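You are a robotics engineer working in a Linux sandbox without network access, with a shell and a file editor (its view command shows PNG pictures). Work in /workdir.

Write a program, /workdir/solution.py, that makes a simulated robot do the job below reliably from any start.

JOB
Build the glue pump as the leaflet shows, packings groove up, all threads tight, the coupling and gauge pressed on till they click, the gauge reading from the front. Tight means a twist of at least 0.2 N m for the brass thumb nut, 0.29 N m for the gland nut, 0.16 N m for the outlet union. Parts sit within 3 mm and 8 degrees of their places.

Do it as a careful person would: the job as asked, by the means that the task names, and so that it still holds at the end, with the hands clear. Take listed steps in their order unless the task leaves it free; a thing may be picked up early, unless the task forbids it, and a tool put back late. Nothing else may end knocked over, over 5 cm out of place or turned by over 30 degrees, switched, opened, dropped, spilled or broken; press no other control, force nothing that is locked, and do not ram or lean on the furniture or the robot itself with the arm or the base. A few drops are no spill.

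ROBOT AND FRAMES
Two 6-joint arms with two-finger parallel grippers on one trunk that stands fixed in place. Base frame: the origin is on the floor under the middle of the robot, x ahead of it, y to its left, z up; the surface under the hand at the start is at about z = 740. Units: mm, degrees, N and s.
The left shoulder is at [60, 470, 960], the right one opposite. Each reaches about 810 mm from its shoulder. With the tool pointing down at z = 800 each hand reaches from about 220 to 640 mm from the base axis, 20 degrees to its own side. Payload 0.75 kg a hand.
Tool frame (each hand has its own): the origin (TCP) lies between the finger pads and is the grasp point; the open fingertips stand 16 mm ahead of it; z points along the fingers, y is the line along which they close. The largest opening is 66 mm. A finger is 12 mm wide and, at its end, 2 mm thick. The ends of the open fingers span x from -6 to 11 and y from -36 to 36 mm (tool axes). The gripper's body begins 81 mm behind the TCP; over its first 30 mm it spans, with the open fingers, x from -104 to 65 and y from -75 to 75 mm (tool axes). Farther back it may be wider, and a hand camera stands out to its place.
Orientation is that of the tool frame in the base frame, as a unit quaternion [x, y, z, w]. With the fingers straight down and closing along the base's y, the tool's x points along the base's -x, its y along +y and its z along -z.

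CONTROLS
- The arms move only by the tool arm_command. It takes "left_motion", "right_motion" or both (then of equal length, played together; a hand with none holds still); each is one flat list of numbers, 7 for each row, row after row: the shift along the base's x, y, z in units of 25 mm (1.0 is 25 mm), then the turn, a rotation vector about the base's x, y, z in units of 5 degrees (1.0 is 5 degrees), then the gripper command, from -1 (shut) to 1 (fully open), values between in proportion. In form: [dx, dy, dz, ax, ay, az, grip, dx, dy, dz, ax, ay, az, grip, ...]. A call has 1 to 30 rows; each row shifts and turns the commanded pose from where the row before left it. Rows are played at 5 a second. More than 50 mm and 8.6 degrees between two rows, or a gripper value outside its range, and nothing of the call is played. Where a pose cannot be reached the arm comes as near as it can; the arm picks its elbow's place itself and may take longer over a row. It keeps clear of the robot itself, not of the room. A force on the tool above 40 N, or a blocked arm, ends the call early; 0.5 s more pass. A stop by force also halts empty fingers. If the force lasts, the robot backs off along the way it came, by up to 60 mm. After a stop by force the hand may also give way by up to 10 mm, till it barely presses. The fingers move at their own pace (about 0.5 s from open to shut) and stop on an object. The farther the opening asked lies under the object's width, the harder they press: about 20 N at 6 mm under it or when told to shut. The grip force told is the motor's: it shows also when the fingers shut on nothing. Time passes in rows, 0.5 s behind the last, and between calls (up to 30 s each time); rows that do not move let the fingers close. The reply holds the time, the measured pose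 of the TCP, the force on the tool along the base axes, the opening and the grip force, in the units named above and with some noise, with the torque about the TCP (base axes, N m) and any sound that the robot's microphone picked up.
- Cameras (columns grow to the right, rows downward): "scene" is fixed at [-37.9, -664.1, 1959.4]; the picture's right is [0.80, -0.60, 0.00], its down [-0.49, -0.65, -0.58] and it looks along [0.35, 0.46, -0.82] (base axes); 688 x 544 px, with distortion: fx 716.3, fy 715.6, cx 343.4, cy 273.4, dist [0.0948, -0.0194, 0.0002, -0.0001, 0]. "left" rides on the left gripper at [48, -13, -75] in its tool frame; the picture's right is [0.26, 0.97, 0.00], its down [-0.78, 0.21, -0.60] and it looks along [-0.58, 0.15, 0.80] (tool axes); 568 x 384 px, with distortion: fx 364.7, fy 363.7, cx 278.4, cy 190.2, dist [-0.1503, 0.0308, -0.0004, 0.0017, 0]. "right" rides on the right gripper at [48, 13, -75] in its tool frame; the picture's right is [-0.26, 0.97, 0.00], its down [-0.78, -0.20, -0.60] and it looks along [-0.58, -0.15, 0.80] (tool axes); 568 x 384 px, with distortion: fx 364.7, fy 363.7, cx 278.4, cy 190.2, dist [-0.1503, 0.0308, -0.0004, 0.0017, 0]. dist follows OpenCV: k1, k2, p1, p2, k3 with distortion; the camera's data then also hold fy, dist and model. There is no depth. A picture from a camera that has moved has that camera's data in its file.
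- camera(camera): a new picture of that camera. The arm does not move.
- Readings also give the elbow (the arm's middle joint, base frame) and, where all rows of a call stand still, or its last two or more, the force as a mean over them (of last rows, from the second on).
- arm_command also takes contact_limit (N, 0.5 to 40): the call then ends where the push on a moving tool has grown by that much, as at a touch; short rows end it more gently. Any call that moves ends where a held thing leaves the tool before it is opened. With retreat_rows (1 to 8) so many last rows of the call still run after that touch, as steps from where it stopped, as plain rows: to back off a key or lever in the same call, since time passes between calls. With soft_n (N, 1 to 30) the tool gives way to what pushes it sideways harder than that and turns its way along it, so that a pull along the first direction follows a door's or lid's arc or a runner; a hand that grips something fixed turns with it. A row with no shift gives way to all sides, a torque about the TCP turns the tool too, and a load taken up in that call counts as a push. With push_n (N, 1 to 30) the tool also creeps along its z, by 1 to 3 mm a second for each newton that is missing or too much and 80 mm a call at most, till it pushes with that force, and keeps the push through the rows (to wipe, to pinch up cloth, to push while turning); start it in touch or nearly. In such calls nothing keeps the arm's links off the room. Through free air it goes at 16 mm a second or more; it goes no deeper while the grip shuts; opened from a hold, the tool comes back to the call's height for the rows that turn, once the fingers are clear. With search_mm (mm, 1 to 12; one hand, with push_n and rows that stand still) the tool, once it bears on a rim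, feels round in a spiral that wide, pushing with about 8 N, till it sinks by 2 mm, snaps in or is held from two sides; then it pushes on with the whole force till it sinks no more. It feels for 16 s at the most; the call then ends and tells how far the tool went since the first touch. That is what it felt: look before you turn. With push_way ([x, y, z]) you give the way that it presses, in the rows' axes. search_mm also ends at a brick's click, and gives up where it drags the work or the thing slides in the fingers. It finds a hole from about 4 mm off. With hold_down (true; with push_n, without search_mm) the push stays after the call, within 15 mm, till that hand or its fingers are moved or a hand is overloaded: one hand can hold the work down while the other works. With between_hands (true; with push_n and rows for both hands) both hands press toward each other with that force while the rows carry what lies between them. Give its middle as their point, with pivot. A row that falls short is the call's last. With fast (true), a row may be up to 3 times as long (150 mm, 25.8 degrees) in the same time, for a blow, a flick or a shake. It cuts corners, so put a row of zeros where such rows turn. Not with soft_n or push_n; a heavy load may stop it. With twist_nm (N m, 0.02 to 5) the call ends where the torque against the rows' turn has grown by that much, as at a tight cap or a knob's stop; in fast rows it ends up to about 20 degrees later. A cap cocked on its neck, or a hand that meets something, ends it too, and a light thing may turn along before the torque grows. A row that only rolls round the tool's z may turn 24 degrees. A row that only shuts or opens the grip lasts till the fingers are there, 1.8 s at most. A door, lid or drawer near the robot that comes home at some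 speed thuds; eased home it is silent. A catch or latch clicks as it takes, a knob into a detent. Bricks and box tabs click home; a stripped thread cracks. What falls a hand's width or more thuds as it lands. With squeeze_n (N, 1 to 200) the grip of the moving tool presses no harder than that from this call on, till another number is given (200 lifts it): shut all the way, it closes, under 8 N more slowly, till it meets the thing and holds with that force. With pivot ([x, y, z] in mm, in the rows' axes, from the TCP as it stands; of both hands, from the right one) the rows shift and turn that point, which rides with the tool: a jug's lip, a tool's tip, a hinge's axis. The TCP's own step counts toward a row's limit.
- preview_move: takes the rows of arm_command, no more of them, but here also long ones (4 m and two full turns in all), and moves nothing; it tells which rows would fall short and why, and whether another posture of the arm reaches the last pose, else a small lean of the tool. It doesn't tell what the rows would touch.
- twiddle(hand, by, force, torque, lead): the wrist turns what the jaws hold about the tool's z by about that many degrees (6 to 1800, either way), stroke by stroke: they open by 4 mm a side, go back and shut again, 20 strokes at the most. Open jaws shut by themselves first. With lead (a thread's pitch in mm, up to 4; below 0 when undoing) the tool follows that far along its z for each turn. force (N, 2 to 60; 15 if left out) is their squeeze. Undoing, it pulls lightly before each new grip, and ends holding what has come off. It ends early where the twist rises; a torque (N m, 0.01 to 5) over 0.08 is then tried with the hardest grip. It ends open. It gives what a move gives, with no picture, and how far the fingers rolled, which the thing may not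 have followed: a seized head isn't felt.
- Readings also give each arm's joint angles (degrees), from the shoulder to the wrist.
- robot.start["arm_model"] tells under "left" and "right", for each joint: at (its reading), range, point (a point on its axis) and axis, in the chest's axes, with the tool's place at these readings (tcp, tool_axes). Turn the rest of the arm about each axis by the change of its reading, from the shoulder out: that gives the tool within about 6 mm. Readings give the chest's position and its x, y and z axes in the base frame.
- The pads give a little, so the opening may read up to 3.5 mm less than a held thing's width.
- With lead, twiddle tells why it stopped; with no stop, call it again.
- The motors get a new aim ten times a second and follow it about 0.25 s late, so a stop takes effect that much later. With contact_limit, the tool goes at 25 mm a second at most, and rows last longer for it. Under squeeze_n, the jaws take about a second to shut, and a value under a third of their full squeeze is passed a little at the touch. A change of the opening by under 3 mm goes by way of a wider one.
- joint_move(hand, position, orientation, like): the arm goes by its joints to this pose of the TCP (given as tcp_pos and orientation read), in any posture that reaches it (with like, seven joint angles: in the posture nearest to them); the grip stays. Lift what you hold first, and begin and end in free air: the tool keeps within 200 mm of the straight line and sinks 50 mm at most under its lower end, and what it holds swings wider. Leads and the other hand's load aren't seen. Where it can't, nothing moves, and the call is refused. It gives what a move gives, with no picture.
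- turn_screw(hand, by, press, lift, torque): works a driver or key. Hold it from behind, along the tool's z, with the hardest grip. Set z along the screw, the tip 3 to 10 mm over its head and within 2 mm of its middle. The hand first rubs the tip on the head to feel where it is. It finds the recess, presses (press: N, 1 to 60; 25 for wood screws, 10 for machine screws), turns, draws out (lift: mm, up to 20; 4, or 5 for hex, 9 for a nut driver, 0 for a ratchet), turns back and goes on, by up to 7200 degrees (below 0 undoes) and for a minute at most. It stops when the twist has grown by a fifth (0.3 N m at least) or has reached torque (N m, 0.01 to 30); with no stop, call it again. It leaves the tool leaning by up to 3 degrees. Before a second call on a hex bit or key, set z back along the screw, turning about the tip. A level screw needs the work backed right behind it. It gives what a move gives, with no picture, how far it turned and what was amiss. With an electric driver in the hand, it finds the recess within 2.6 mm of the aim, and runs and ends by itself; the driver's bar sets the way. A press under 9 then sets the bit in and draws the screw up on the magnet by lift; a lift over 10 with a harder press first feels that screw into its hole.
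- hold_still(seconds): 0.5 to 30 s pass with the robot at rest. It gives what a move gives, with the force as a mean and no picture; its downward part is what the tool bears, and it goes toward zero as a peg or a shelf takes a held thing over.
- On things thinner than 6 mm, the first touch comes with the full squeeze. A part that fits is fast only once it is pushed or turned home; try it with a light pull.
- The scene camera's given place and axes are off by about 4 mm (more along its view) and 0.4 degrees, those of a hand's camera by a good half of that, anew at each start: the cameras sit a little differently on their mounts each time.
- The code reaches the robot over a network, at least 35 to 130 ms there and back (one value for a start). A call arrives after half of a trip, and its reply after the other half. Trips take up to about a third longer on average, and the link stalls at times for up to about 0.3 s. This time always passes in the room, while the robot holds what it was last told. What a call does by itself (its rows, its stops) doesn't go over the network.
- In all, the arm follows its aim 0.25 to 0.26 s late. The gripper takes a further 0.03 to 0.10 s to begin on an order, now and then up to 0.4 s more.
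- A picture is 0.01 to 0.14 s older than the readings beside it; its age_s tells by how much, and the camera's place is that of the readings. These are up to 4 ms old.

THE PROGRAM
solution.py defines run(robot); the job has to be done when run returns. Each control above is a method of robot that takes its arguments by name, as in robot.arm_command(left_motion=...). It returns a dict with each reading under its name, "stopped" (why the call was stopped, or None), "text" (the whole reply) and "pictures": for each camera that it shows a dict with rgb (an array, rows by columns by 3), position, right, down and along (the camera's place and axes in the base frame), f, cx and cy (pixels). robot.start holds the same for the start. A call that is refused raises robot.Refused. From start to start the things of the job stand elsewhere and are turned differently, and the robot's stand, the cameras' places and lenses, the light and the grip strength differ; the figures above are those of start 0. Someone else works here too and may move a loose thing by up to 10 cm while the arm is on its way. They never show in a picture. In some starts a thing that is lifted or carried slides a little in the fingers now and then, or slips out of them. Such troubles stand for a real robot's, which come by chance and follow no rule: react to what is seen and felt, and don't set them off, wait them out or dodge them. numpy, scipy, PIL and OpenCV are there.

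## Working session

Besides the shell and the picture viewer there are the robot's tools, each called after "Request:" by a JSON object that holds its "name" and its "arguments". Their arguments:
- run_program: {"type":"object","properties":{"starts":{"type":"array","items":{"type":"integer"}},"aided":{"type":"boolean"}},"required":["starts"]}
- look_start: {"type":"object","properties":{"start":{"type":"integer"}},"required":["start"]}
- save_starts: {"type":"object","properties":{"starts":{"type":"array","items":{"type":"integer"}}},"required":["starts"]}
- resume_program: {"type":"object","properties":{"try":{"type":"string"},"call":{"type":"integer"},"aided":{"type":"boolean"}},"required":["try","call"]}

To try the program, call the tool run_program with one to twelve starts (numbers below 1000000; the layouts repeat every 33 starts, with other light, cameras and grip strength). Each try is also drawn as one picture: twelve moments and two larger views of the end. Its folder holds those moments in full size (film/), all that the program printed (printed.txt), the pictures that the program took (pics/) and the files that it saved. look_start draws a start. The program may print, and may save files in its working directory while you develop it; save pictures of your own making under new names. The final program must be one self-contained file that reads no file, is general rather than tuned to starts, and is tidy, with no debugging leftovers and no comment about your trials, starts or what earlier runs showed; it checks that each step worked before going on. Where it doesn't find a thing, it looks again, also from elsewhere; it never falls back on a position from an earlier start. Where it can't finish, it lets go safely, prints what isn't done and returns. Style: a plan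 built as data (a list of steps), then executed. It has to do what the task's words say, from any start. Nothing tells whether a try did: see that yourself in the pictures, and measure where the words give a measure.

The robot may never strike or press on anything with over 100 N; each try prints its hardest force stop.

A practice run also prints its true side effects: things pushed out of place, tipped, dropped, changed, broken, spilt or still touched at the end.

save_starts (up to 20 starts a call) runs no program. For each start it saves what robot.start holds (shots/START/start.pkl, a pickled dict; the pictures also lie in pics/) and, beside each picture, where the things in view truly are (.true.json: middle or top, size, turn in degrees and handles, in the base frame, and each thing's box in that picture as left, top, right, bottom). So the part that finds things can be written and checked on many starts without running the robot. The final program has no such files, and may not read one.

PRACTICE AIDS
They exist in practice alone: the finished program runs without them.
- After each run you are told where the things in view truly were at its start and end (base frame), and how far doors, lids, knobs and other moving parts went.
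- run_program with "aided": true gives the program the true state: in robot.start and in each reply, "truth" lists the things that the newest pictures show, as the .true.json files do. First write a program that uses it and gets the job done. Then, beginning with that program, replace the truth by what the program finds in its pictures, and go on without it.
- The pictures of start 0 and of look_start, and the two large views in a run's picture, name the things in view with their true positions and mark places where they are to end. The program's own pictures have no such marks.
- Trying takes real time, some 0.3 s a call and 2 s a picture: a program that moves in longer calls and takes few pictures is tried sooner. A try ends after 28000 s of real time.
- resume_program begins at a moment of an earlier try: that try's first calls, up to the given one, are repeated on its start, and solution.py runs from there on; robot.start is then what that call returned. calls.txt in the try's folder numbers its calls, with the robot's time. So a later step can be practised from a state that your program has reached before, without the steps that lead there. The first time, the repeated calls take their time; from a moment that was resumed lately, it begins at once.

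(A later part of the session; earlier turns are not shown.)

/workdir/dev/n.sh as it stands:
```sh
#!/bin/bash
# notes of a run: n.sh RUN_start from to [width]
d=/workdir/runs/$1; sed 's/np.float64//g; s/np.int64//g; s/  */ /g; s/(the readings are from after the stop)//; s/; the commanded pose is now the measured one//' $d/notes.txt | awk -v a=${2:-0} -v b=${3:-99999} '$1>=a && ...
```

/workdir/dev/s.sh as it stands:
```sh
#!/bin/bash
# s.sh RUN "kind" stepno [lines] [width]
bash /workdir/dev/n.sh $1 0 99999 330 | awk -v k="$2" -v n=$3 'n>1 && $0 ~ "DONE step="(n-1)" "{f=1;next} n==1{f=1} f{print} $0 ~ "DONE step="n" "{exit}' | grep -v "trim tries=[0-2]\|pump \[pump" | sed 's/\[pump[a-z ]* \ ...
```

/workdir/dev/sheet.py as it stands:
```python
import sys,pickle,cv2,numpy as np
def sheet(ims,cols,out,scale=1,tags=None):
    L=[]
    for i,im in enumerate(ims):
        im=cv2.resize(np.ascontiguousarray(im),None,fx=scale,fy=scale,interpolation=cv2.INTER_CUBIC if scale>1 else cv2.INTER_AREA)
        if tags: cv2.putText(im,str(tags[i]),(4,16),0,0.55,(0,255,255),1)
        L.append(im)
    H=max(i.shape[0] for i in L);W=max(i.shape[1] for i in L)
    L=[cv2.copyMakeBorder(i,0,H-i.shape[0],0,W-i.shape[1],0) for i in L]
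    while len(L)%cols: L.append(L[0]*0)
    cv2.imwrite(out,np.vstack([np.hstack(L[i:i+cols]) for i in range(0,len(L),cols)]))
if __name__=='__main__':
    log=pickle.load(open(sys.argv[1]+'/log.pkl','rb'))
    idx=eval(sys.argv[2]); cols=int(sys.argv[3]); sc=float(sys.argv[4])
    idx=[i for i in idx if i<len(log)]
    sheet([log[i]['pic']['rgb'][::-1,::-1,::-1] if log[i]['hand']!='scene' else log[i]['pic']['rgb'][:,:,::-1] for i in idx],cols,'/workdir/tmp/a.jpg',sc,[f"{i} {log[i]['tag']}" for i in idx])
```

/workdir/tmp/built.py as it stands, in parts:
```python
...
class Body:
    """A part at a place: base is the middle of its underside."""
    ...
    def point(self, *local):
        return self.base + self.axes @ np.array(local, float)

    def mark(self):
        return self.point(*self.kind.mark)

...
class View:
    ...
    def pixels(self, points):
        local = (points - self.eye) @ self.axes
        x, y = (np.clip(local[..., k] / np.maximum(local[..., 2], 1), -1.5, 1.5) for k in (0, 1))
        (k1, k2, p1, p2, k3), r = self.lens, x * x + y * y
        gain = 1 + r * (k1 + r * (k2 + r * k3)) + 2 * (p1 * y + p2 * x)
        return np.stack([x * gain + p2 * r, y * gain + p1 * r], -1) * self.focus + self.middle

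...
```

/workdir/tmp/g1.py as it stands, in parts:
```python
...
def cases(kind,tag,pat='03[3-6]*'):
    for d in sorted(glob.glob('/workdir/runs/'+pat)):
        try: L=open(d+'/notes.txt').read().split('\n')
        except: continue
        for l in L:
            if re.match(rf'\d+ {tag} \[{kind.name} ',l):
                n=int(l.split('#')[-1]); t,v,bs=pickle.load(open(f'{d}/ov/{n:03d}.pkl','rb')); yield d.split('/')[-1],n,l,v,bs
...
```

```bash
cd /workdir; cat src/f_job.py
```

```text
from e_hands import *


# ------------------------------------------------------------------ the job

# at: the part's place in the foot's frame. entries: the heights of its underside at which it starts onto something.
# release: the height at which the fingers leave it. thread: its turns, and the twist that counts as tight.
Step = namedtuple("Step", "kind at entries release put_on fasten thread", defaults=[None, None])

PLAN = [
    Step(SEAT, (0, 0, 20), [26], 22.5, "seat"),
    Step(LARGE_BALL, (0, 0, 30.5), [36], 32, "lay"),
    Step(CAGE, (0, 0, 28), [49, 36], 28, "seat"),
    Step(CYLINDER, (0, 0, 20), [62], 20, "seat"),
    Step(GASKET, (0, 0, 82), [96], 92.5, "hook", "tamp"),
    Step(PISTON, (0, 0, 61.5), [96], 61.5, "seat"),
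    Step(CASTING, (0, 0, 90), [162, 115], 90, "seat"),
    *[Step(NUT, (x, y, 107.3), [121], 114.5, "slide", "tighten", (6, 0.2)) for x, y, _ in CORNERS],
    Step(RING, (0, 0, 107), [162], 138, "slide"),
    Step(BLUE, (0, 0, 115), [162], 138, "slide"),
    Step(WHITE, (0, 0, 123), [162], 138, "slide"),
    Step(BLUE, (0, 0, 131), [162], 138, "slide"),
    Step(GLAND, (0, 0, 123), [162], 129, "slide", "tighten", (4, 0.29)),
    Step(COUPLING, (0, 0, 151.5), [162], 155, "slide", "press"),
    Step(SMALL_BALL, (*BOSS_AT[:2], 30), [34], 32.5, "lay"),
    Step(UNION, (*BOSS_AT[:2], 20.5), [44, 34], 25, "slide", "tighten", (3, 0.16)),
    Step(GAUGE, (*NIPPLE_AT[:2], 26), [38], 30, "slide", "press"),
]
SUNKEN = RING, BLUE, WHITE
ATTEMPTS = 9

# The bearings of the hand at the start and the end of a stroke round a part.
Stroke = namedtuple("Stroke", "arm lean first last")


class Job(Hands):
    """Builds the pump, step by step."""

    # placed: the present step's part, once it is on the pump. lost_at: where it got away. turned: how far it is screwed on.
    placed, lost_at, turned = None, None, 0.0

    def place_of(self, step, height):
        return Body(step.kind, self.world.pump.point(*step.at[:2], height), self.world.pump.axes)

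    def level(self, point):
        """How far a point lies above the underside of the pump's foot, as that was last seen."""
        return point[2] - self.world.pump.base[2]

    def height(self):
        """The level of the held part's underside."""
        return self.level(self.active.rates(self.load.held.base)[0])

    def see_pump(self, view, others, near):
        """Learns from the picture where the pump stands, going most by what is near a point; tells how well it was seen."""
        pump = self.world.pump
        whole = view.fit(Body(pump.kind, [*pump.base[:2], TABLE], pump.axes), others, 7, (3, 3, 1.5, 0.01, 0.01, 0.8))
        seen = view.fit(whole, others, 0, (1, 1, 0.3, 0.01, 0.01, 0.3), near=near)
        note("pump", view, seen, *others, whole=whole.support, local=seen.base - whole.base, moved=seen.base - pump.base, yaw=wrap(seen.heading() - pump.heading()))
        if max(whole.support, seen.support) > 0.28 - 0.01 * self.failures:
            pump.base, pump.axes = seen.base, spin(seen.heading())
            return True
        return False

    def carry_out(self, step):
        pump, self.mirages, self.setbacks = self.world.pump, [], []
        for self.failures in range(ATTEMPTS):
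            try:
                if self.failures:
                    self.recover(step)
                if not self.placed:
                    self.put_on(step)
                if step.fasten:
                    getattr(self, step.fasten)(step)
                self.inspect(step)
                break
            except Trouble as trouble:
                self.note_setback(step.kind, trouble)
        else:
            raise Impasse(f"{ATTEMPTS} attempts at the {step.kind.name} failed")
        self.world.parts.remove(self.placed)
        pump.kind, self.placed = pump_of([*pump.kind.pieces, (step.kind, step.at)]), None

    def note_setback(self, kind, trouble):
        print(f"{kind.name}: {trouble}")
        note("TROUBLE", why=trouble)
        if self.active:
            self.setbacks.append((self.active, *self.active.pose()))

    def recover(self, step):
        """Frees the hand. A part that is rightly held for its place stays in it, but is gripped anew every other time."""
        place = self.place_of(step, step.release).base
        if self.load and self.active.is_empty():
            at = self.active.rates(self.load.held.base)[0]
            if norm((at - place)[:2]) < 8 and self.height() < step.entries[0] + 10 * (step.kind not in SUNKEN):
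                self.leave_on_pump(step)
            else:
                self.lost_at = at
        self.back_off()
        if self.load:
            move = self.load.move
            if self.failures % 2 and norm(move.where.base - place) < 15 and move.grip.holds(self.active.opening):
                return self.turn_load(step.entries[0] + 30 - step.release)
            self.put_aside()
        if self.lost_at is None or self.failures > 1:
            self.find_pump()
            if self.placed:
                self.placed.base[:2] = self.place_of(step, 0).base[:2]

    # ---------------------------------------------------------- putting a part on

    def put_on(self, step):
        if not self.load:
            goal = self.place_of(step, step.release)
            parts, lost = [part for part in self.world.parts if part.kind is step.kind], self.lost_at is not None
            if lost or not parts:
                parts, self.lost_at = [self.search_for(step.kind, self.lost_at if lost else goal.base, FALLEN * lost)], None
            self.fetch(min(parts, key=lambda part: norm(part.base - goal.base)), goal, step.entries[0] + 30 - step.release)
        self.heard.clear()
        getattr(self, step.put_on)(step, self.aim(step))
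        self.leave_on_pump(step)
        self.let_go()

    def leave_on_pump(self, step):
        self.placed, self.turned = self.place_of(step, step.release if step.fasten else step.at[2]), 0.0
        self.world.parts.append(self.placed)

    def aim(self, step):
        """Shows the held part and its place to the camera together; tells the axes that hold it upright."""
        pump, axes, held = self.world.pump, self.load.move.put, self.load.held
        entry, level = self.place_of(step, step.entries[0]).base, spin(bearing_of(axes))
        near, position = (entry, max(32, step.kind.radius + 16)), entry - axes @ held.base
        poses = [(position + level @ [x, y, z], axes, 1 - norm([x, y, z - 26]) / 200)
                 for x in (-50, -32, -16, -4, 8, 22) for y in range(-40, 41, 10) for z in (15, 26, 50)]

        def worth(view, others):
            points = view.edges(pump, others, 8, near)[0]
            return 8 * np.sqrt(np.exp(-2 * (norm(points - entry, axis=1) / near[1]) ** 2).sum())

        view = self.look_from(self.active, poses, pump, worth, position + 12 * UP)
        if not self.see_pump(view, [self.see_held(view)], near):
            raise Trouble("its place is not to be seen")
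        axes = turn(np.degrees(cross(axes @ held.axes[:, 2], UP))) @ axes
        return spin(wrap(pump.heading() - heading(axes @ held.axes[:, 0]), step.kind.period)) @ axes if step.kind.period else axes

    def lay(self, step, axes):
        """Lowers a ball into its hollow."""
        arm, point, end = self.active, self.load.held.base, self.place_of(step, step.release).base
        arm.go(arm.line(end + 12 * UP - axes @ point, axes, 15))
        arm.trim(point, end, 0.6)
        arm.descend(point, end)
        note("laid", **lab_where(self, end))
        if self.height() > step.release + 5:
            raise Trouble("it did not come down into its hollow")
        arm.relax()

    def sink_onto(self, entry, axes, depth, hover=4):
        """Lines the held part up just over entry, and lets it sink that far past it."""
        arm, point, level = self.active, self.load.held.base, self.level(entry)
        if self.height() > level + 14 or norm((arm.rates(point)[0] - entry)[:2]) > 5:
            arm.go(arm.line(entry + (hover + 7) * UP - axes @ point, axes, 15))
        if self.height() > level + 1:
            arm.descend(point, arm.above(point, entry, hover))
            arm.trim(point, entry, 0.4, arc=True)
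        note("hover", **lab_where(self, entry))
        arm.sink(max(self.height() - level + depth, 1), point)
        note("sunk", **lab_where(self, entry))

    def jiggle(self, goal, level, widths):
        """Presses the held part lightly down and lets it circle round goal, till it has sunk to that level."""
        arm, point, kind = self.active, self.load.held.base, self.load.held.kind
        for width in widths:
            if self.height() > level:
                arm.push(point, goal, 2 if kind in SUNKEN else 3)
                arm.wiggle(point, goal, width, 2.8 * width * (kind is CASTING))
                note("wiggled", **lab_where(self, goal))
        return self.height() <= level

    def slide(self, step, axes):
        """Slides the held part on, down to where the fingers leave it."""
        arm, point, end = self.active, self.load.held.base, self.place_of(step, step.release).base
        for level in step.entries:
            entry = self.place_of(step, level).base
            depth, widths = (6.5, (1.1, 1.4, 1.7, 2)) if step.kind is CASTING else (3.5, (1.1, 1.6, 1.6))
            self.sink_onto(entry, axes, depth + 2.5)
            if not self.jiggle(entry, max(level - depth, step.at[2] + 3.2), widths):
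                raise Trouble("it did not go on")
        if self.height() > step.release + 2:
            arm.go(arm.line(end - axes @ point, axes, 5), learn=False)
            note("down", **lab_where(self, end))
        if step.fasten and self.height() > step.release + 3:
            self.settle(end)
        if step.put_on == "slide" and self.height() > step.release + (12 if step.kind in SUNKEN else 5 + self.failures):
            raise Trouble("it stuck on its way down")

    def settle(self, end):
        """Pushes the held part lightly down, and jiggles it if it is still high; tells how high it then was."""
        self.active.push(self.load.held.base, end, 4)
        note("push", **lab_where(self, end))
        self.jiggle(end, self.level(end) + 2, [1.1])
        height = self.height()
        self.active.relax()
        return height

    def seat(self, step, axes):
        """Slides the held part on till it stands firmly."""
        self.slide(step, axes)
        if self.settle(self.place_of(step, step.release).base) > step.release + 3 + 1.5 * self.failures:
            raise Trouble("it did not go right down")

    def hook(self, step, axes):
        """Hooks the far side of a ring over a rim, and then draws the held side over it."""
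        arm, point, rim, out = self.active, self.load.held.base, self.place_of(step, step.entries[0]).base, axes[:, 1]
        steep, flat = (turn(cross(UP, out) * tilt) @ axes for tilt in (10, 4))
        arm.go(arm.line(rim + 3 * out + 12 * UP - steep @ point, steep, 15))
        arm.trim(point, rim + 3 * out, 0.6)
        arm.descend(point, rim + 3 * out + 0.5 * UP)
        note("hover", **lab_where(self, rim))
        for height, turned in (0.5, steep), (-6, flat):
            arm.go(arm.line(rim - 3 * out + height * UP - turned @ point, turned, 2.5), learn=False)
            note("hook", out=out, **lab_where(self, rim))
        if not self.jiggle(rim - 2 * out, self.level(rim) - 3.5, [1.1]) and self.height() > self.level(rim) + 1 + self.failures:
            raise Trouble("it did not go over the rim")
        arm.relax()

    # ---------------------------------------------------------- checking it

    def poses_on_pump(self, step):
        """The ways in which the part may have come to lie on the pump."""
        lowest = step.release - 3 if step.kind in SUNKEN else step.at[2]
        poses = [pose for level in np.arange(lowest, step.release + 14, 3) for pose in self.place_of(step, level).swivelled(24)]
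        if step.kind is GASKET:
            poses += [Body(GASKET, self.place_of(step, level).base + aside * way, turn(tilt * cross(UP, way)))
                      for tilt, level, aside in ((9, 86, 0), (16, 89, 0.7), (22, 92, 2.7), (6, 95, 0)) for way in CIRCLE]
        return poses

    def find_on_pump(self, step, arm, axes):
        """The part that was left on the pump, as a close picture shows it."""
        part, pump, sunken = self.placed, self.world.pump, step.kind in SUNKEN
        level = self.level(part.base)
        doubt = {GASKET: (2, 2, 3, 6, 6, 1), GAUGE: (2, 2, 2, 2, 2, 1)}.get(step.kind, (0.7, 0.7, 3, 3, 3, 2))
        for swerve in 0, 70, -70:
            if swerve > 0:
                self.find_pump()
                part.base = self.place_of(step, level).base
            view = self.look_at(arm, self.place_of(step, step.release) if sunken else part, spin(swerve) @ axes)
            self.see_pump(view, [part], (part.mark(), 75))
            part.base = self.place_of(step, level).base
            fits = [view.fit(pose, [pump], 3 * (step.kind is GAUGE), doubt) for pose in self.poses_on_pump(step)]
            seen = max(fits, key=lambda fit: fit.support + 0.1 * (abs(fit.base[2] - part.base[2]) < 3 and step.kind is not GASKET))
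            if step.kind is GAUGE:
                self.world.find_heading(seen, [view])
            note("inspect", view, seen, pump, d=seen.base - self.place_of(step, step.at[2]).base, tilt=seen.tilt(), yaw=wrap(seen.heading() - pump.heading()), all=lab_fits(fits[:9], step), truth=lab_truth(self.robot, seen))
            if sunken:
                return seen if seen.support > 0.62 and view.has_colour(seen) else self.place_of(step, step.at[2])
            least = (0.48 if step.kind.ball else 0.34) - 0.01 * self.failures
            if seen.support > (least if view.has_colour(seen, 0.25, [pump]) else 0.6):
                return seen
        if self.turned < 360:
            self.world.parts.remove(part)
            self.placed, self.lost_at = None, part.base
        raise Trouble("it is not to be seen in its place")

    def inspect(self, step):
        """Looks whether the part sits right; if not, a part that is not made fast will be taken off again."""
        seen, kind = self.find_on_pump(step, self.active, self.active.pose()[1]), step.kind
        high = self.level(seen.base) - step.at[2] - (10 if kind is GASKET else 6 if kind.ball or kind is GAUGE else 3.5)
        askew = abs(wrap(seen.heading() - self.world.pump.heading(), kind.period)) - 3.5 if kind.period else 0
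        if max(high, askew) > self.failures / 2:
            self.placed.base, self.placed.axes = seen.base, spin(seen.heading())
            if not step.fasten:
                self.placed = None
            raise Trouble("it sits too high" if high > askew else "it is turned askew")

    # ---------------------------------------------------------- making it fast

    def tamp(self, step):
        """Pushes the high side of a ring outward and down, till all of it lies below the rim that it is hooked over."""
        grip = Grip(0, 0, 3)
        for depth in 0, 2, 3, 4, 6:
            seen = self.find_on_pump(step, self.active, self.active.pose()[1])
            rim = self.place_of(step, step.entries[0]).base
            out = spin(heading(rim - seen.point(0, 0, 29)))[:, 0]
            top = seen.point(0, 0, 8) + 25 * (out - UP * (out @ seen.axes[:, 2]) / seen.axes[2, 2]) * seen.axes[2, 2]
            if top[2] < rim[2] + 3:
                return
            start, stroke = top, 3 * out + (rim[2] - top[2] - 1 - depth) * UP
            if (top - rim) @ out < 19.5:  # that side stands over the bore, and is first shoved out from within
                start = rim + ((top - rim) @ out - 9) * out + 2.5 * UP
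                stroke = (18.5 - (start - rim) @ out) * out
            _, arm, axes = self.best_hold(grip, Body(GASKET, start), self.bodies(self.placed))
            self.reach_round(arm, Body(GASKET, start), grip, axes)
            position, axes = arm.pose()
            arm.go(arm.line(position + stroke, axes, 2), learn=False)
            note("tamp", arm=arm.name, lean=lean_of(axes), out=out, top=top - rim, stroke=stroke, went=arm.pose()[0] - position, F=arm.reply[arm.name + "_contact_force"])
            arm.relax()
            arm.lift(18, 9, learn=False)
        self.placed.base, self.placed.axes, self.placed = seen.base, seen.axes, None
        raise Trouble("it stays cocked on the rim")

    def plan_strokes(self):
        """The widest stroke that a hand, as upright as may be, can make round the part on the pump."""
        grip, choices = self.turning_grip(3), []
        for lean in LEANS:
            if choices and min(choice[0] for choice in choices) < lean ** 2 / 40 + 20:
                break
            for arm in self.arms:
                costs = self.awkwardness(arm, lean, self.placed, grip, self.bodies(), BEARINGS, 25) + 8 * (arm is not self.active)
                choices += [(np.roll(costs, -index)[:count + 1].max() + 300 / count + lean ** 2 / 40, Stroke(arm, lean, last + STRIDE * count, last))
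                            for index, last in enumerate(BEARINGS) for count in range(3, 19)]
        cost, stroke = min(choices, key=lambda choice: choice[0])
        note("strokes", cost=cost, arm=stroke.arm.name, lean=stroke.lean, first=stroke.first, last=stroke.last)
        if cost > 900:
            raise Trouble("no hand gets round it")
        return stroke

    def turning_grip(self, x):
        grip = GRIPS[self.placed.kind]
        return Grip(grip.width, grip.height - 0.5, 10, x=x)

    def take_hold(self, step, stroke, grip, ahead=0.0):
        """Looks at the part on the pump and brings the open fingers round it, near the middle of the stroke."""
        middle, part = (stroke.first + stroke.last) / 2, self.placed
        seen = self.find_on_pump(step, stroke.arm, hand_axes(middle, stroke.lean))
        part.base[:2], part.axes = seen.base[:2], spin(seen.heading())
        self.reach_round(stroke.arm, part, grip, hand_axes(middle + ahead, stroke.lean))
        return seen

    @staticmethod
    def bearing(stroke):
        middle = (stroke.first + stroke.last) / 2
        return middle + wrap(bearing_of(stroke.arm.pose()[1]) - middle)

    def circle(self, stroke, grip, end, stride):
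        """Motor angles that take the hand round the part's axis to that bearing."""
        path, start = [stroke.arm.joints], self.bearing(stroke)
        for bearing in np.linspace(start, end, int(abs(end - start) / stride) + 2):
            axes = hand_axes(bearing, stroke.lean)
            path.append(stroke.arm.solve(grip.tool_at(self.placed, axes), axes, path[-1]))
        return np.array(path[1:])

    def centre(self, arm):
        """Shut fingers tell where the part's axis lies between them."""
        position, axes = arm.pose()
        self.placed.base[:2] += axes[:2, 1] * ((position + TIPS * axes[:, 2] - self.placed.base)[:2] @ axes[:2, 1])

    @staticmethod
    def resists(arm, path, twist):
        """Runs along the path; tells whether that twist ended the move."""
        try:
            arm.go(path, learn=False, twist_nm=twist)
        except Stopped as stop:
            if "torque" not in str(stop):
                raise
            return True
        return False

    def tighten(self, step):
        """Screws the part down, and on till it withstands more than the twist that is asked for."""
        stroke, tight = self.plan_strokes(), step.thread[1]
        for misses in range(4):
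            self.run_down(step, stroke, max(0.6 * tight, 0.1) + 0.025 * misses)
            if self.prove(step, stroke) > tight * (1.12 - 0.04 * min(misses + self.failures, 3)):
                return
        raise Trouble("it did not come tight")

    def run_down(self, step, stroke, twist):
        """Turns the part stroke by stroke, till the twist rises."""
        arm, part, grip, whole = stroke.arm, self.placed, self.turning_grip(2.5), 360 * step.thread[0]
        descent = (step.release - step.at[2]) / whole
        seen = self.take_hold(step, stroke, grip)
        self.turned = min(self.turned, whole, max((step.release + 2.5 - self.level(seen.base)) / descent, 0))
        while True:
            self.close_on(arm, part, grip)
            self.centre(arm)
            start, stopped = self.bearing(stroke), False
            if self.turned + start - stroke.last < whole - 30:
                arm.go(self.circle(stroke, grip, stroke.last, 14)[1:], learn=False, fast=True)
            else:
                stopped = self.resists(arm, self.circle(stroke, grip, stroke.last, 7)[1:], twist)
            self.centre(arm)
            self.turned += start - self.bearing(stroke)
            part.base[2] = self.place_of(step, max(step.release - descent * self.turned, step.at[2])).base[2]
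            note("stroke", turned=self.turned, stopped=stopped, op=arm.opening, d=arm.pose()[0] - grip.tool_at(part, arm.pose()[1]), c=part.base - seen.base, tw=arm.reply[arm.name + "_wrist_torque"][2])
            if stopped or self.turned > whole + 720:
                return self.open_off(arm, part, grip)
            arm.set_grip(grip.open)
            arm.regain_aim()
            arm.go(self.circle(stroke, grip, stroke.first, 22)[1:], fast=True)

    def prove(self, step, stroke):
        """Turns the part on in short steps, in the best grip, for as long as the twist grows; tells how much it withstood."""
        arm, part, grip, enough = stroke.arm, self.placed, self.turning_grip(4), 1.5 * step.thread[1]
        self.take_hold(step, stroke, grip, 15)
        start, twists = self.bearing(stroke), [0.05]
        while True:
            self.close_on(arm, part, grip)
            self.centre(arm)
            before = max(twists)
            for joints in self.circle(stroke, grip, start - 30, 4)[1:]:
                arm.go([joints], learn=False)
                twists.append(arm.twist())
                if twists[-1] > enough:
                    break
            note("prove", rolled=start - self.bearing(stroke), op=arm.opening, fr=arm.friction[5], tw=np.round(twists[-8:], 2).tolist())
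            arm.relax()
            if not before + 0.015 < max(twists) <= enough:
                self.open_off(arm, part, grip)
                return max(twists)
            arm.set_grip(grip.open)
            arm.go(self.circle(stroke, grip, start, 8)[1:], learn=False)

    def clicked(self):
        return [word for word in self.heard if word in ("snap", "pop")][-1:] == ["snap"]

    def press(self, step):
        """Turns the part to its heading and presses it on, harder and harder, till it is heard to click."""
        if self.clicked() and not self.failures:
            return
        stroke, part, grip = self.plan_strokes(), self.placed, self.turning_grip(4)
        arm, seen = stroke.arm, self.take_hold(step, stroke, grip)
        self.close_on(arm, part, grip)
        askew = wrap(seen.heading() - self.world.pump.heading()) if step.kind.period else 0
        if abs(askew) > 2:
            arm.go(self.circle(stroke, grip, np.clip(self.bearing(stroke) - askew, stroke.last, stroke.first), 3)[1:], learn=False)
        position, axes = arm.pose()
        point = (part.base - position) @ axes * [1, 0, 1]
        for force in [-3] * bool(self.failures) + [4, 7, 10, 14, 18, 23]:
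            if not self.clicked():
                arm.push(point, position + axes @ point, force)
                note("press", force=force, d=arm.rates(point)[0] - part.base, heard=list(self.heard))
        arm.relax()
        self.open_off(arm, part, grip)
        if not self.clicked():
            raise Trouble("no click was heard")
        part.base = self.place_of(step, step.at[2]).base


def run(robot):
    job, left = Job(robot), list(PLAN)
    try:
        job.survey()
        while left:
            job.carry_out(left[0])
            del left[0]
            note("DONE", state=job)
        print("The pump is built.")
    except (Trouble, Impasse) as reason:
        print(f"Stopping: {reason}. Not done: " + ", ".join(step.kind.name for step in left))
    job.withdraw()
```

```bash
cd /workdir; ls runs/039_start84 | head -30; cat runs/039_start84/printed.txt | cut -c1-250 | head -40; bash dev/s.sh 039_start84 x 11 80 220
```

```text
calls.txt
cp_1.pkl
cp_10.pkl
cp_11.pkl
cp_12.pkl
cp_13.pkl
cp_14.pkl
cp_15.pkl
cp_16.pkl
cp_17.pkl
cp_18.pkl
cp_19.pkl
cp_2.pkl
cp_3.pkl
cp_4.pkl
cp_5.pkl
cp_6.pkl
cp_7.pkl
cp_8.pkl
cp_9.pkl
film
film.png
follow.txt
notes.txt
ov
pics
printed.txt
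replies.txt
solution.py
support ring: the left arm was stopped: stopped in row 11 (left hand): the held thing left the tool; the commanded pose is now the measured one
support ring: no hand can move the support ring to its place
support ring: it did not go on
white packing: it sits too high
gauge: the right arm was stopped: stopped in row 5 (right hand): the held thing left the tool; the commanded pose is now the measured one
end
757 plan kind=support ring arm=right lean=8 cost=2.25 relay=[290.0 -70.0 740.0]
760 pick s0.04 v1.00 moved=[ 2.6 -1.2 0.0] yaw=0.00 tilt=0.00 truth= #67
762 search s0.77 v1.00 [support ring [ 582.2 -189.8 740.0] s0.77 v1.00] ev=[36, 35] #68
762 plan kind=support ring arm=right lean=36 cost=58.05 relay=[290.0 130.0 740.0]
764 pick s0.63 v1.00 moved=[ 0.3 0.1 -0.0] yaw=-0.00 tilt=0.01 truth=ring(582,-196,4 t0 y58) #69
773 descend tries=4 owed=5.03 miss=[0.3 0.5 1.3]
774 grip opening=24.90 force=32.10 miss=[0.3 0.5 1.3]
780 descend tries=3 owed=-0.62 miss=[-0.7 -0.9 -0.7]
782 plan kind=support ring arm=left lean=8 cost=2.62 relay=None
786 pick s0.62 v1.00 moved=[-0.7 -1.7 -0.0] yaw=-0.00 tilt=0.00 truth=ring(292,125,4 t0 y80) #70
790 trim tries=3 miss=[-1.0 0.3]
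795 descend tries=4 owed=4.75 miss=[ 0.4 -0.1 0.8]
796 grip opening=24.40 force=31.70 miss=[ 0.4 -0.1 0.8]
799 TROUBLE why=the left arm was stopped: stopped in row 11 (left hand): the held thing left the tool
804 search ev=[] #71
806 search ev=[] #72
808 search s0.52 v1.00 [support ring [374.0 80.8 740.0] s0.65 v1.00] ev=[19, 28] #73
808 plan kind=support ring arm=left lean=29 cost=1032.81 relay=None
808 TROUBLE why=no hand can move the support ring to its place
811 refind Ps0.62 moved=[-0.0 0.4 0.6] yaw=0.16 #74
813 search ev=[] #75
815 search ev=[] #76
818 search s0.53 v1.00 [support ring [373.9 80.4 740.0] s0.64 v1.00] ev=[20, 28] #77
818 plan kind=support ring arm=left lean=15 cost=64.19 relay=None
820 pick s0.53 v1.00 moved=[-0.5 -0.5 -0.0] yaw=0.00 tilt=0.03 truth=ring(372,73,24 t180 y-104) #78
825 trim tries=3 miss=[ 0.9 -0.5]
830 descend tries=4 owed=6.06 miss=[-0.0 -0.2 0.7]
831 grip opening=24.40 force=32.00 miss=[-0.0 -0.2 0.7]
835 held s0.29 v0.73 moved=[-1.6 0.2 2.2] tilt=[-1.2 28.0 2.4] #79
838 descend tries=2 owed=-3.04 miss=[-1.5 0.1 -3.8]
840 hover d=[-0.0 -0.3 -0.2] F=[-10.3 7.8 0.4] op=24.10
841 sunk d=[ 1.1 -1.5 -1.6] F=[-16.8 12.3 -1.1] op=24.10
843 wiggled d=[ 0.8 -1.9 -2.4] F=[-1.5 -1.6 6.1] op=24.10
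845 wiggled d=[ 0.4 -1.7 -3.0] F=[-0.6 -2.4 7.7] op=24.10
847 wiggled d=[ 0.5 -1.6 -2.9] F=[ 2.8 -5.1 9.1] op=24.10
847 TROUBLE why=it did not go on
852 held s0.41 v0.68 moved=[ 5.9 -3.8 -10.5] tilt=[ 1.3 38.2 -2.6] #81
858 descend tries=4 owed=10.79 miss=[1.0 0.1 2.0]
862 trim tries=3 miss=[-0.2 0.2]
862 hover d=[ 0.6 -0.8 6.4] F=[-0.8 2.4 3.3] op=24.10
863 sunk d=[ 2.6 -0.6 2.7] F=[-6.7 13.9 9.3] op=24.10
865 wiggled d=[ 0.6 1.9 -4.0] F=[2.2 4.2 5.4] op=24.10
866 down d=[3.9 1.5 5.6] F=[0.9 3.1 8.4] op=24.10
871 inspect s0.25 v0.77 Ps0.00 d=[ 0.0 -0.2 30.9] tilt=0.61 yaw=-0.00 = #84
871 DONE step=11 clock=1539.20
```

```bash
cd /workdir; cat dev/lab.py; cat dev/x.py dev/ov.py
```

```text
"""development harness: notes, overlays, checkpoints"""
import sys,pickle,time,builtins,os; sys.path[:0]=['/workdir/dev','/workdir/src']
import numpy as np,cv2
np.set_printoptions(suppress=True,precision=1,linewidth=200,floatmode='fixed')
LOG=[]; N=[0]
class Rec:
    def __init__(s,robot): s._r=robot; s.start=robot.start; s.Refused=robot.Refused; s.n=0; s.last=None; s.log=[]
    def __getattr__(s,n):
        if n.startswith('__'): raise AttributeError(n)
        f=getattr(s._r,n)
        def g(**kw):
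            r=f(**kw); s.n+=1; s.last=r
            if 'truth' in r: s.truth=r['truth']
            t=r['text']; extra=[l for l in t.split('\n') if not any(l.startswith(k) for k in('clock','left_','right_','chest'))]
            with open('replies.txt','a') as o: o.write(f"{s.n} {n} {({k:v for k,v in kw.items() if 'motion' not in k})} t={r.get('clock')} {' | '.join(extra) if n!='camera' else ''}\n")
            return r
        return g
ROBOT=[None]
def fmt(v): return f'{v:.2f}' if isinstance(v,(float,np.floating)) else str(v)
def lab_truth(robot,goal):
    return ' '.join(f"{t['name'].split()[-1]}({t['centre'][0]:.0f},{t['centre'][1]:.0f},{t['centre'][2]-740:.0f} t{t['tilt']} y{t['yaw']:.0f})" for t in getattr(robot,'truth',[]) if NAMES.get(t['name'])==goal.kind.name and np.linalg.norm(np.array(t['centre'][:2])-goal.base[:2])<25)
NAMES={'pump foot':'pump foot','ceramic valve seat':'valve seat','large steel ball':'large ball','brass ball cage':'ball cage','pump cylinder':'cylinder','orange gasket':'gasket','pump piston':'piston','top casting':'top casting','support ring':'support ring','blue packing':'blue packing','white packing':'white packing','small steel ball':'small ball','brass thumb nut':'thumb nut','gland nut':'gland nut','red rod coupling':'coupling','outlet union':'outlet union','pressure gauge':'gauge'}
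builtins.lab_truth=lab_truth
def lab_where(job,at):
    a=job.active; return dict(d=a.rates(job.load.held.base)[0]-at,F=np.array(a.reply[a.name+'_contact_force']),op=a.opening)
builtins.lab_where=lab_where
builtins.lab_fits=lambda fits,step:' '.join(f"{f.support:.2f}@{f.base[2]-740-step.at[2]:.0f}" for f in fits)
def note(tag,view=None,*bodies,**kw):
    if 'state' in kw:
        job=kw['state']; k=len(job.world.pump.kind.pieces)-6
        with open(f'cp_{k}.pkl','wb') as f: P(f).dump((ROBOT[0].n,job))
        kw=dict(step=k,clock=job.active.reply['clock'] if job.active else 0)
    s=f"{ROBOT[0].n if ROBOT[0] else ''} {tag} "+' '.join(f'[{b.kind.name} {b.base} s{b.support:.2f} v{b.shown:.2f}]' for b in bodies)+' '+' '.join(f'{k}={fmt(v)}' for k,v in kw.items())
    if view is not None:
        N[0]+=1; s+=f' #{N[0]}'; sc=1.5; W=np.array([567,383]); im=cv2.resize(np.ascontiguousarray(view.rgb[::-1,::-1,::-1]),None,fx=sc,fy=sc,interpolation=cv2.INTER_CUBIC)
        for b in bodies:
            for p in view.edges(b,[o for o in bodies if o is not b],5)[1]: cv2.circle(im,tuple(((W-p+.5)*sc*16-8).astype(int).tolist()),12,(255,0,255),-1,cv2.LINE_AA,4)
        os.makedirs('ov',exist_ok=True); cv2.putText(im,f'{N[0]} {tag}',(5,20),0,.7,(0,255,255),2); cv2.imwrite(f'ov/{N[0]:03d}.jpg',im)
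        r=view.arm.robot; view.arm.robot=None
        pickle.dump((tag,view,[(b.kind.name,b.base,b.axes) for b in bodies]),open(f'ov/{N[0]:03d}.pkl','wb')); view.arm.robot=r
    with open('notes.txt','a') as o: o.write(s+'\n')
builtins.note=note
import b_shapes
KINDS={k.name:k for k in vars(b_shapes).values() if isinstance(k,b_shapes.Kind)}
class P(pickle.Pickler):
    def persistent_id(s,o):
        if isinstance(o,Rec): return 'robot'
        if isinstance(o,b_shapes.Kind) and KINDS.get(o.name) is o: return o.name
        if isinstance(o,np.ndarray) and o.shape[:2]==(384,568): return 'none'
class U(pickle.Unpickler):
    def persistent_load(s,i): return ROBOT[0] if i=='robot' else None if i=='none' else KINDS[i]
def save(name,state):
    with open(f'cp_{name}.pkl','wb') as f: P(f).dump((ROBOT[0].n,state))
    note('checkpoint '+str(name))
def restore(path):
    n,state=U(open(path,'rb')).load()
    if ROBOT[0]: ROBOT[0].n=n
    return state
def begin(robot): ROBOT[0]=Rec(robot); return ROBOT[0]
import a_arm
_follow=a_arm.Arm.go
def follow(self,path,*a,**kw):
    q0=self.joints.copy(); a0=self.aim.copy(); r=_follow(self,path,*a,**kw)
    with open('follow.txt','a') as o: o.write(f"{ROBOT[0].n if ROBOT[0] else 0} {self.name[0]} n{len(path)} "+' '.join(k+'='+','.join(f'{x:.2f}' for x in v) for k,v in dict(want=path[-1]-q0,daim=self.aim-a0,got=self.joints-q0,lead=self.aim-self.joints,sag=self.sag,fr=self.friction,q=self.joints).items())+'\n')
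    return r
a_arm.Arm.go=follow
def run_all(robot,plan=None):
    import f_job,traceback
    job=f_job.Job(begin(robot)); left=list(plan or f_job.PLAN); job.survey()
    while left:
        try: job.carry_out(left[0]); del left[0]; note("DONE",state=job)
        except Exception as e:
            print('IMPASSE',left[0].kind.name,repr(e)); note('IMPASSE',why=e)
            if not isinstance(e,(f_job.Trouble,f_job.Impasse)): traceback.print_exc(file=sys.stdout)
            left=left[max(1,len(left)-3):]; job.withdraw(); job.placed=job.lost_at=None
    job.withdraw(); print('end')
import lab; from f_job import *
import f_job
def load(path):
    H=lab.restore(path)
    for v in H.views.values():
        v.rgb=np.zeros((384,568,3),np.uint8); v.free=v.beside_fingers()
    return H
def go_on(job,upto=99):
    left=PLAN[len(job.world.pump.kind.pieces)-6:upto]
    try:
        while left:
            job.carry_out(left[0]); del left[0]; note("DONE",state=job)
    except (Trouble,Impasse) as t: print("Not done",t)
    job.withdraw()
import sys,glob,cv2; sys.path[:0]=['/workdir/dev']
from sheet import sheet
d=sorted(glob.glob(f'/workdir/runs/{sys.argv[1]}*'),key=len)[0]; fs=[f'{d}/ov/{i:03d}.jpg' for i in eval(sys.argv[2])]
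ims=[i for i in map(cv2.imread,fs) if i is not None]; c=int(sys.argv[3]); sheet(ims,c,'/workdir/tmp/a.jpg',float(sys.argv[4]) if len(sys.argv)>4 else min(1,1700/c/852))
```

```bash
cd /workdir; bash dev/n.sh 039_start84 871 1100 200 | grep -v "trim\|pump \[" | head -70; python3 dev/ov.py 039_start84 "[73,78,79,81,84,85]" 3
```

```text
871 inspect [support ring [432.9 101.0 876.9] s0.25 v0.77] [pump foot [432.9 101.2 739.0] s0.00 v0.00] d=[ 0.0 -0.2 30.9] tilt=0.61 yaw=-0.00 all=0.23@28 0.25@30 0.24@31 0.18@35 0.18@39 0.20@42 truth=
871 DONE step=11 clock=1539.20
871 plan kind=blue packing arm=right lean=8 cost=1.72 relay=[290.0 -70.0 740.0]
874 pick [blue packing [393.9 -87.8 740.0] s0.73 v1.00] moved=[0.4 0.4 0.0] yaw=0.00 tilt=0.00 truth=packing(394,-93,4 t0 y-52) #85
880 descend tries=3 owed=2.46 miss=[-1.9 -1.8 -0.4]
881 grip opening=24.40 force=31.30 miss=[-1.9 -1.8 -0.4]
885 descend tries=1 owed=-0.77 miss=[-3.7 -1.5 0.6]
887 plan kind=blue packing arm=left lean=22 cost=19.90 relay=None
891 pick [blue packing [286.6 -72.2 740.0] s0.70 v1.00] moved=[-3.4 -2.2 0.0] yaw=0.00 tilt=0.00 truth=packing(287,-75,4 t0 y-44) #86
897 descend tries=4 owed=9.41 miss=[ 1.0 -0.5 2.4]
899 grip opening=24.90 force=31.70 miss=[ 1.1 -0.6 2.5]
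902 held [blue packing [429.7 100.6 928.8] s0.48 v0.81] moved=[-1.3 -0.4 0.2] tilt=[-0.0 -1.6 0.0] #87
905 descend tries=2 owed=1.77 miss=[-0.5 -0.6 -0.5]
913 hover d=[ 0.5 -0.4 1.6] F=[ 0.6 -0.9 3.4] op=24.90
914 sunk d=[ 0.7 0.7 -5.3] F=[-6.2 6.1 0.6] op=24.90
915 down d=[ 0.2 -0.7 0.5] F=[ 1.9 -2.0 6.2] op=24.90
920 inspect [blue packing [433.1 100.3 874.2] s0.48 v0.82] [pump foot [433.3 101.4 738.8] s0.00 v0.00] d=[-0.1 -1.0 20.4] tilt=2.74 yaw=-0.00 all=0.48@19 0.35@23 0.37@25 0.34@29 0.37@31 0.36@32 truth=
920 DONE step=12 clock=1629.90
920 plan kind=white packing arm=right lean=0 cost=1.10 relay=[290.0 -70.0 740.0]
923 pick [white packing [ 414.6 -310.6 740.0] s0.74 v1.00] moved=[0.6 0.3 0.0] yaw=0.00 tilt=0.00 truth=packing(413,-316,4 t0 y-108) #91
930 descend tries=2 owed=2.61 miss=[-0.8 0.2 0.1]
931 grip opening=24.60 force=32.50 miss=[-0.8 0.2 0.1]
936 descend tries=3 owed=0.62 miss=[-0.2 0.0 -1.0]
938 plan kind=white packing arm=left lean=22 cost=19.89 relay=None
943 pick [white packing [289.9 -72.3 740.0] s0.70 v1.00] moved=[-0.1 -2.3 0.0] yaw=0.00 tilt=0.00 truth=packing(290,-75,4 t0 y-68) #92
950 descend tries=4 owed=8.04 miss=[ 0.6 -0.6 1.7]
951 grip opening=24.90 force=32.00 miss=[ 0.6 -0.6 1.7]
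955 held [white packing [430.6 98.5 932.6] s0.53 v0.80] moved=[-1.5 -0.3 -0.0] tilt=[-0.0 -1.8 0.2] #93
958 descend tries=2 owed=0.18 miss=[ 1.1 -0.4 -1.5]
966 hover d=[-0.2 -0.2 1.4] F=[-3.5 2.7 0.0] op=24.90
967 sunk d=[ 1.5 -0.2 -1.3] F=[-2.5 3.6 3.0] op=24.90
969 wiggled d=[-2.0 -0.5 -7.8] F=[-0.6 0.2 2.6] op=24.90
970 down d=[ 0.6 -0.2 0.3] F=[ 4.4 -2.3 5.7] op=24.90
975 inspect [white packing [433.3 101.4 872.6] s0.65 v0.81] [pump foot [433.3 101.5 739.1] s0.00 v0.00] d=[-0.1 -0.1 10.5] tilt=3.23 yaw=-0.01 all=0.65@10 0.47@16 0.50@18 0.49@19 0.44@23 0.43@24 truth
975 TROUBLE why=it sits too high
979 refind [pump foot [432.4 101.5 740.0] s0.62 v0.92] moved=[-0.9 0.0 0.9] yaw=0.13 #97
979 plan kind=white packing arm=left lean=8 cost=2.51 relay=None
981 pick [white packing [430.3 102.6 872.6] s0.54 v0.76] moved=[-3.0 1.2 -0.0] yaw=-269.55 tilt=0.00 truth=packing(435,96,133 t10 y-35) #98
986 descend tries=2 owed=3.83 miss=[-0.1 0.2 -0.0]
987 grip opening=24.60 force=31.60 miss=[-0.1 0.2 -0.0]
992 held [white packing [442.6 92.1 923.3] s0.64 v0.82] moved=[-4.0 -0.0 5.0] tilt=[ -4.4 -10.4 0.6] #99
995 descend tries=2 owed=1.94 miss=[-0.0 0.7 -1.0]
1003 hover d=[ 0.7 -0.5 0.1] F=[-13.7 13.8 -3.1] op=24.60
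1004 sunk d=[ 1.1 0.4 -3.9] F=[-20.7 18.7 -4.2] op=24.60
1005 down d=[ 0.4 -1.1 1.5] F=[ 22.2 -21.1 1.6] op=24.60
1009 inspect [white packing [432.8 101.5 877.0] s0.36 v0.81] [pump foot [433.1 101.2 739.1] s0.00 v0.00] d=[-0.3 0.4 15.0] tilt=0.51 yaw=-0.01 all=0.35@13 0.36@14 0.32@18 0.30@19 0.25@23 0.23@24 truth
1009 DONE step=13 clock=1793.40
1009 plan kind=blue packing arm=right lean=8 cost=2.51 relay=[290.0 -70.0 740.0]
1012 pick [blue packing [ 472.1 -125.9 740.0] s0.74 v1.00] moved=[0.7 0.3 0.0] yaw=0.00 tilt=0.00 truth=packing(471,-132,4 t0 y28) #103
1017 descend tries=2 owed=2.93 miss=[ 0.9 0.4 -0.1]
1018 grip opening=24.40 force=32.20 miss=[ 0.9 0.4 -0.1]
1023 descend tries=3 owed=0.11 miss=[ 0.2 -0.9 -0.4]
1025 plan kind=blue packing arm=left lean=22 cost=19.92 relay=None
1029 pick [blue packing [290.7 -72.5 740.0] s0.69 v1.00] moved=[ 0.7 -2.5 0.0] yaw=0.00 tilt=0.00 truth=packing(291,-75,4 t0 y47) #104
1040 descend tries=4 owed=8.43 miss=[ 0.8 -1.1 1.9]
1041 grip opening=24.90 force=32.00 miss=[ 0.8 -1.1 1.9]
1044 held [blue packing [430.0 101.5 932.2] s0.49 v0.80] moved=[-2.2 -0.2 0.0] tilt=[ 0.3 -1.9 -0.8] #105
1046 descend tries=1 owed=-0.26 miss=[ 0.4 -0.5 0.3]
1051 hover d=[0.3 0.1 3.3] F=[-6.1 6.0 0.3] op=24.90
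1052 sunk d=[ 1.4 0.6 -2.7] F=[-9.4 7.8 -0.2] op=24.90
1054 wiggled d=[ 0.5 -0.6 -8.5] F=[-3.3 3.3 0.0] op=24.90
1055 down d=[ 2.7 -3.6 6.4] F=[ 10.3 -10.8 2.2] op=24.90
1060 inspect [blue packing [432.9 101.6 872.1] s0.46 v0.81] [pump foot [433.0 101.5 739.0] s0.00 v0.00] d=[-0.2 0.1 2.1] tilt=2.04 yaw=-0.02 all=0.46@1 0.46@7 0.46@10 0.35@12 0.43@14 0.41@15 truth=pac
1060 DONE step=14 clock=1891.70
1060 plan kind=gland nut arm=left lean=8 cost=2.69 relay=None
1062 pick [gland nut [294.6 13.1 740.0] s0.70 v1.00] moved=[ 0.3 -0.6 0.0] yaw=0.00 tilt=0.00 truth= #109
1064 descend tries=1 owed=-3.40 miss=[-1.0 2.6 -1.4]
1065 grip opening=45.20 force=32.10 miss=[-1.0 2.6 -1.4]
1068 held [gland nut [418.2 71.8 925.6] s0.67 v0.78] moved=[ 0.6 -0.8 -1.2] tilt=[ 0.2 0.6 -0.3] #110
1072 descend tries=3 owed=1.40 miss=[-0.0 0.3 -0.7]
```

View /workdir/tmp/a.jpg

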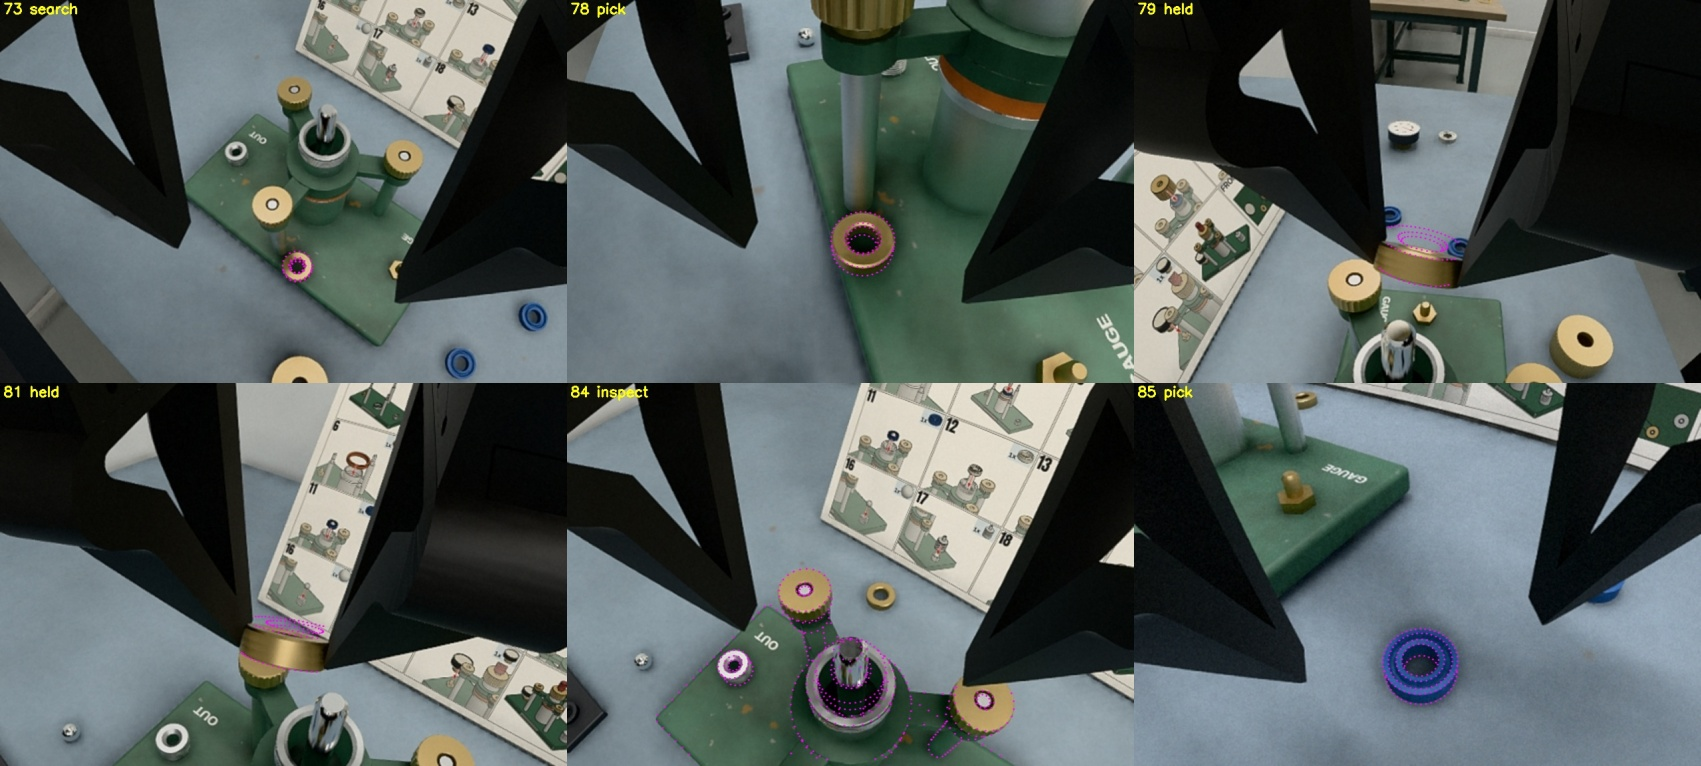

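```bash
cd /workdir; cat tmp/g1.py; grep -h "inspect \[\(support ring\|blue\|white\)" runs/039_*/notes.txt | wc -l; ls runs | tr '\n' ' '
```

```text
import sys,glob,pickle,re,time; sys.path[:0]=['/workdir/dev','/workdir/src']
import lab; from f_job import *
from sheet import sheet
def overlay(view,bodies,txt='',size=150):
    im=cv2.resize(np.ascontiguousarray(view.rgb[::-1,::-1,::-1]),None,fx=2,fy=2,interpolation=cv2.INTER_CUBIC); W=np.array([567,383])
    b=bodies[0]
    for p in view.edges(b,bodies[1:],4)[1]: cv2.circle(im,tuple(((W-p+.5)*2*16-8).astype(int).tolist()),16,(255,0,255),-1,cv2.LINE_AA,4)
    c=((W-view.pixels(b.middle()))*2).astype(int); im=cv2.getRectSubPix(im,(size*2+60,size*2+60),(float(c[0]),float(c[1]))); cv2.putText(im,txt,(5,20),0,.55,(0,255,255),2); return im
def cases(kind,tag,pat='03[3-6]*'):
    for d in sorted(glob.glob('/workdir/runs/'+pat)):
        try: L=open(d+'/notes.txt').read().split('\n')
        except: continue
        for l in L:
            if re.match(rf'\d+ {tag} \[{kind.name} ',l):
                n=int(l.split('#')[-1]); t,v,bs=pickle.load(open(f'{d}/ov/{n:03d}.pkl','rb')); yield d.split('/')[-1],n,l,v,bs
def pump_at(k,base,axes): return Body(pump_of([*FOOT.pieces,*[(s.kind,s.at) for s in PLAN[:k]]]),base,axes)
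if __name__=='__main__':
  ims=[]
  for d,n,l,v,bs in cases(GASKET,'inspect'):
    pump=pump_at(4,*bs[1][1:]); t0=time.time(); fits=[]
    for tilt,level,count in (0,82,1),(0,88,1),(0,96,1),(9,86,12),(16,89,12),(22,92,12),(6,95,12):
        for a in np.arange(count)*360/count:
            fits.append(v.fit(Body(GASKET,pump.point(0,0,level)+spin(a)[:,0]*max(tilt-14,0)/3,turn(spin(a)[:,1]*tilt)),[pump],doubt=(2,2,3,6,6,1)))
    def orange(b):
        pts=b.base+(25*CIRCLE+8*UP)@b.axes.T; pts=np.vstack([pts,b.base+(25*CIRCLE@spin(15)+8*UP)@b.axes.T]); px=v.pixels(pts); ok=v.shows(px)&~pump.blocks(pts+.004*(v.eye-pts),v.eye)
        return likeness(sample(v.picture,px),v.table_colour())['orange'][ok].mean()
    fits.sort(key=lambda f:-f.support)
    print(d,l.split('truth=')[1],' | '.join(f"s{f.support:.2f} o{orange(f):.2f} z{f.middle()[2]-pump.base[2]:.0f} t{f.tilt():.0f} h{heading(-f.axes[:,2]):.0f}" for f in fits[:1]+[max(fits,key=lambda f:f.support*orange(f))]),round(time.time()-t0,1))
    f=fits[0]; ims.append(overlay(v,[f,pump],d[4:]+' '+l.split('truth=')[1][-18:]))
  sheet(ims,5,'/workdir/tmp/a.jpg',1)
41
002_start1 004_start0 005_start0 006_start0 007_start0 008_start0 009_start0 010_start0 011_start0 012_start0 013_start1 013_start5 013_start7 014_start14 014_start16 014_start19 014_start25 014_start26 014_start28 014_start3 014_start32 014_start5 014_start9 015_start19 016_start19 017_start19 018_start19 019_start19 020_start19 021_start19 022_start19 022_start3 023_start19 024_start19 024_start3 025_start19 026_start19 027_start19 028_start19 029_start1 029_start12 029_start13 029_start2 029_start20 029_start3 029_start6 029_start8 030_start8 031_start8 032_start8 033_start0 033_start12 033_start13 033_start18 033_start19 033_start2 033_start24 033_start27 033_start28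 033_start3 033_start5 033_start8 034_start2 035_start13 036_start1 036_start11 036_start16 036_start26 036_start31 036_start35 036_start4 036_start51 036_start57 036_start6 036_start60 036_start9 037_start0 037_start10 037_start14 037_start16 038_start15 038_start17 038_start20 038_start21 038_start22 038_start23 038_start25 038_start29 038_start30 038_start32 038_start49 038_start7 039_start39 039_start44 039_start56 039_start58 039_start61 039_start62 039_start64 039_start66 039_start68 039_start82 039_start84 039_start90 
```

```bash
cd /workdir; cat > tmp/k1.py <<'E'
import sys; sys.path[:0]=['/workdir/tmp']
from g1 import *
ims=[]
for kind in RING,BLUE,WHITE:
  for d,n,l,v,bs in cases(kind,'inspect','039*'):
    b=Body(BOX,Body(FOOT,*bs[1][1:]).point(0,0,90))
    im=cv2.resize(np.ascontiguousarray(v.rgb[::-1,::-1,::-1]),None,fx=2,fy=2,interpolation=cv2.INTER_CUBIC); W=np.array([567,383])
    c=((W-v.pixels(b.mark()))*2).astype(int); im=cv2.getRectSubPix(im,(190,190),(float(c[0]),float(c[1])))
    s=v.eye-b.mark(); cv2.putText(im,f'{d[9:]} {kind.name[:4]} e{np.degrees(np.arcsin(s[2]/norm(s))):.0f}',(5,15),0,.5,(0,255,255),1); ims.append(im)
sheet(ims,9,'/workdir/tmp/a.jpg',1)
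E
timeout 200 python3 tmp/k1.py
```

```text
(no output)
```

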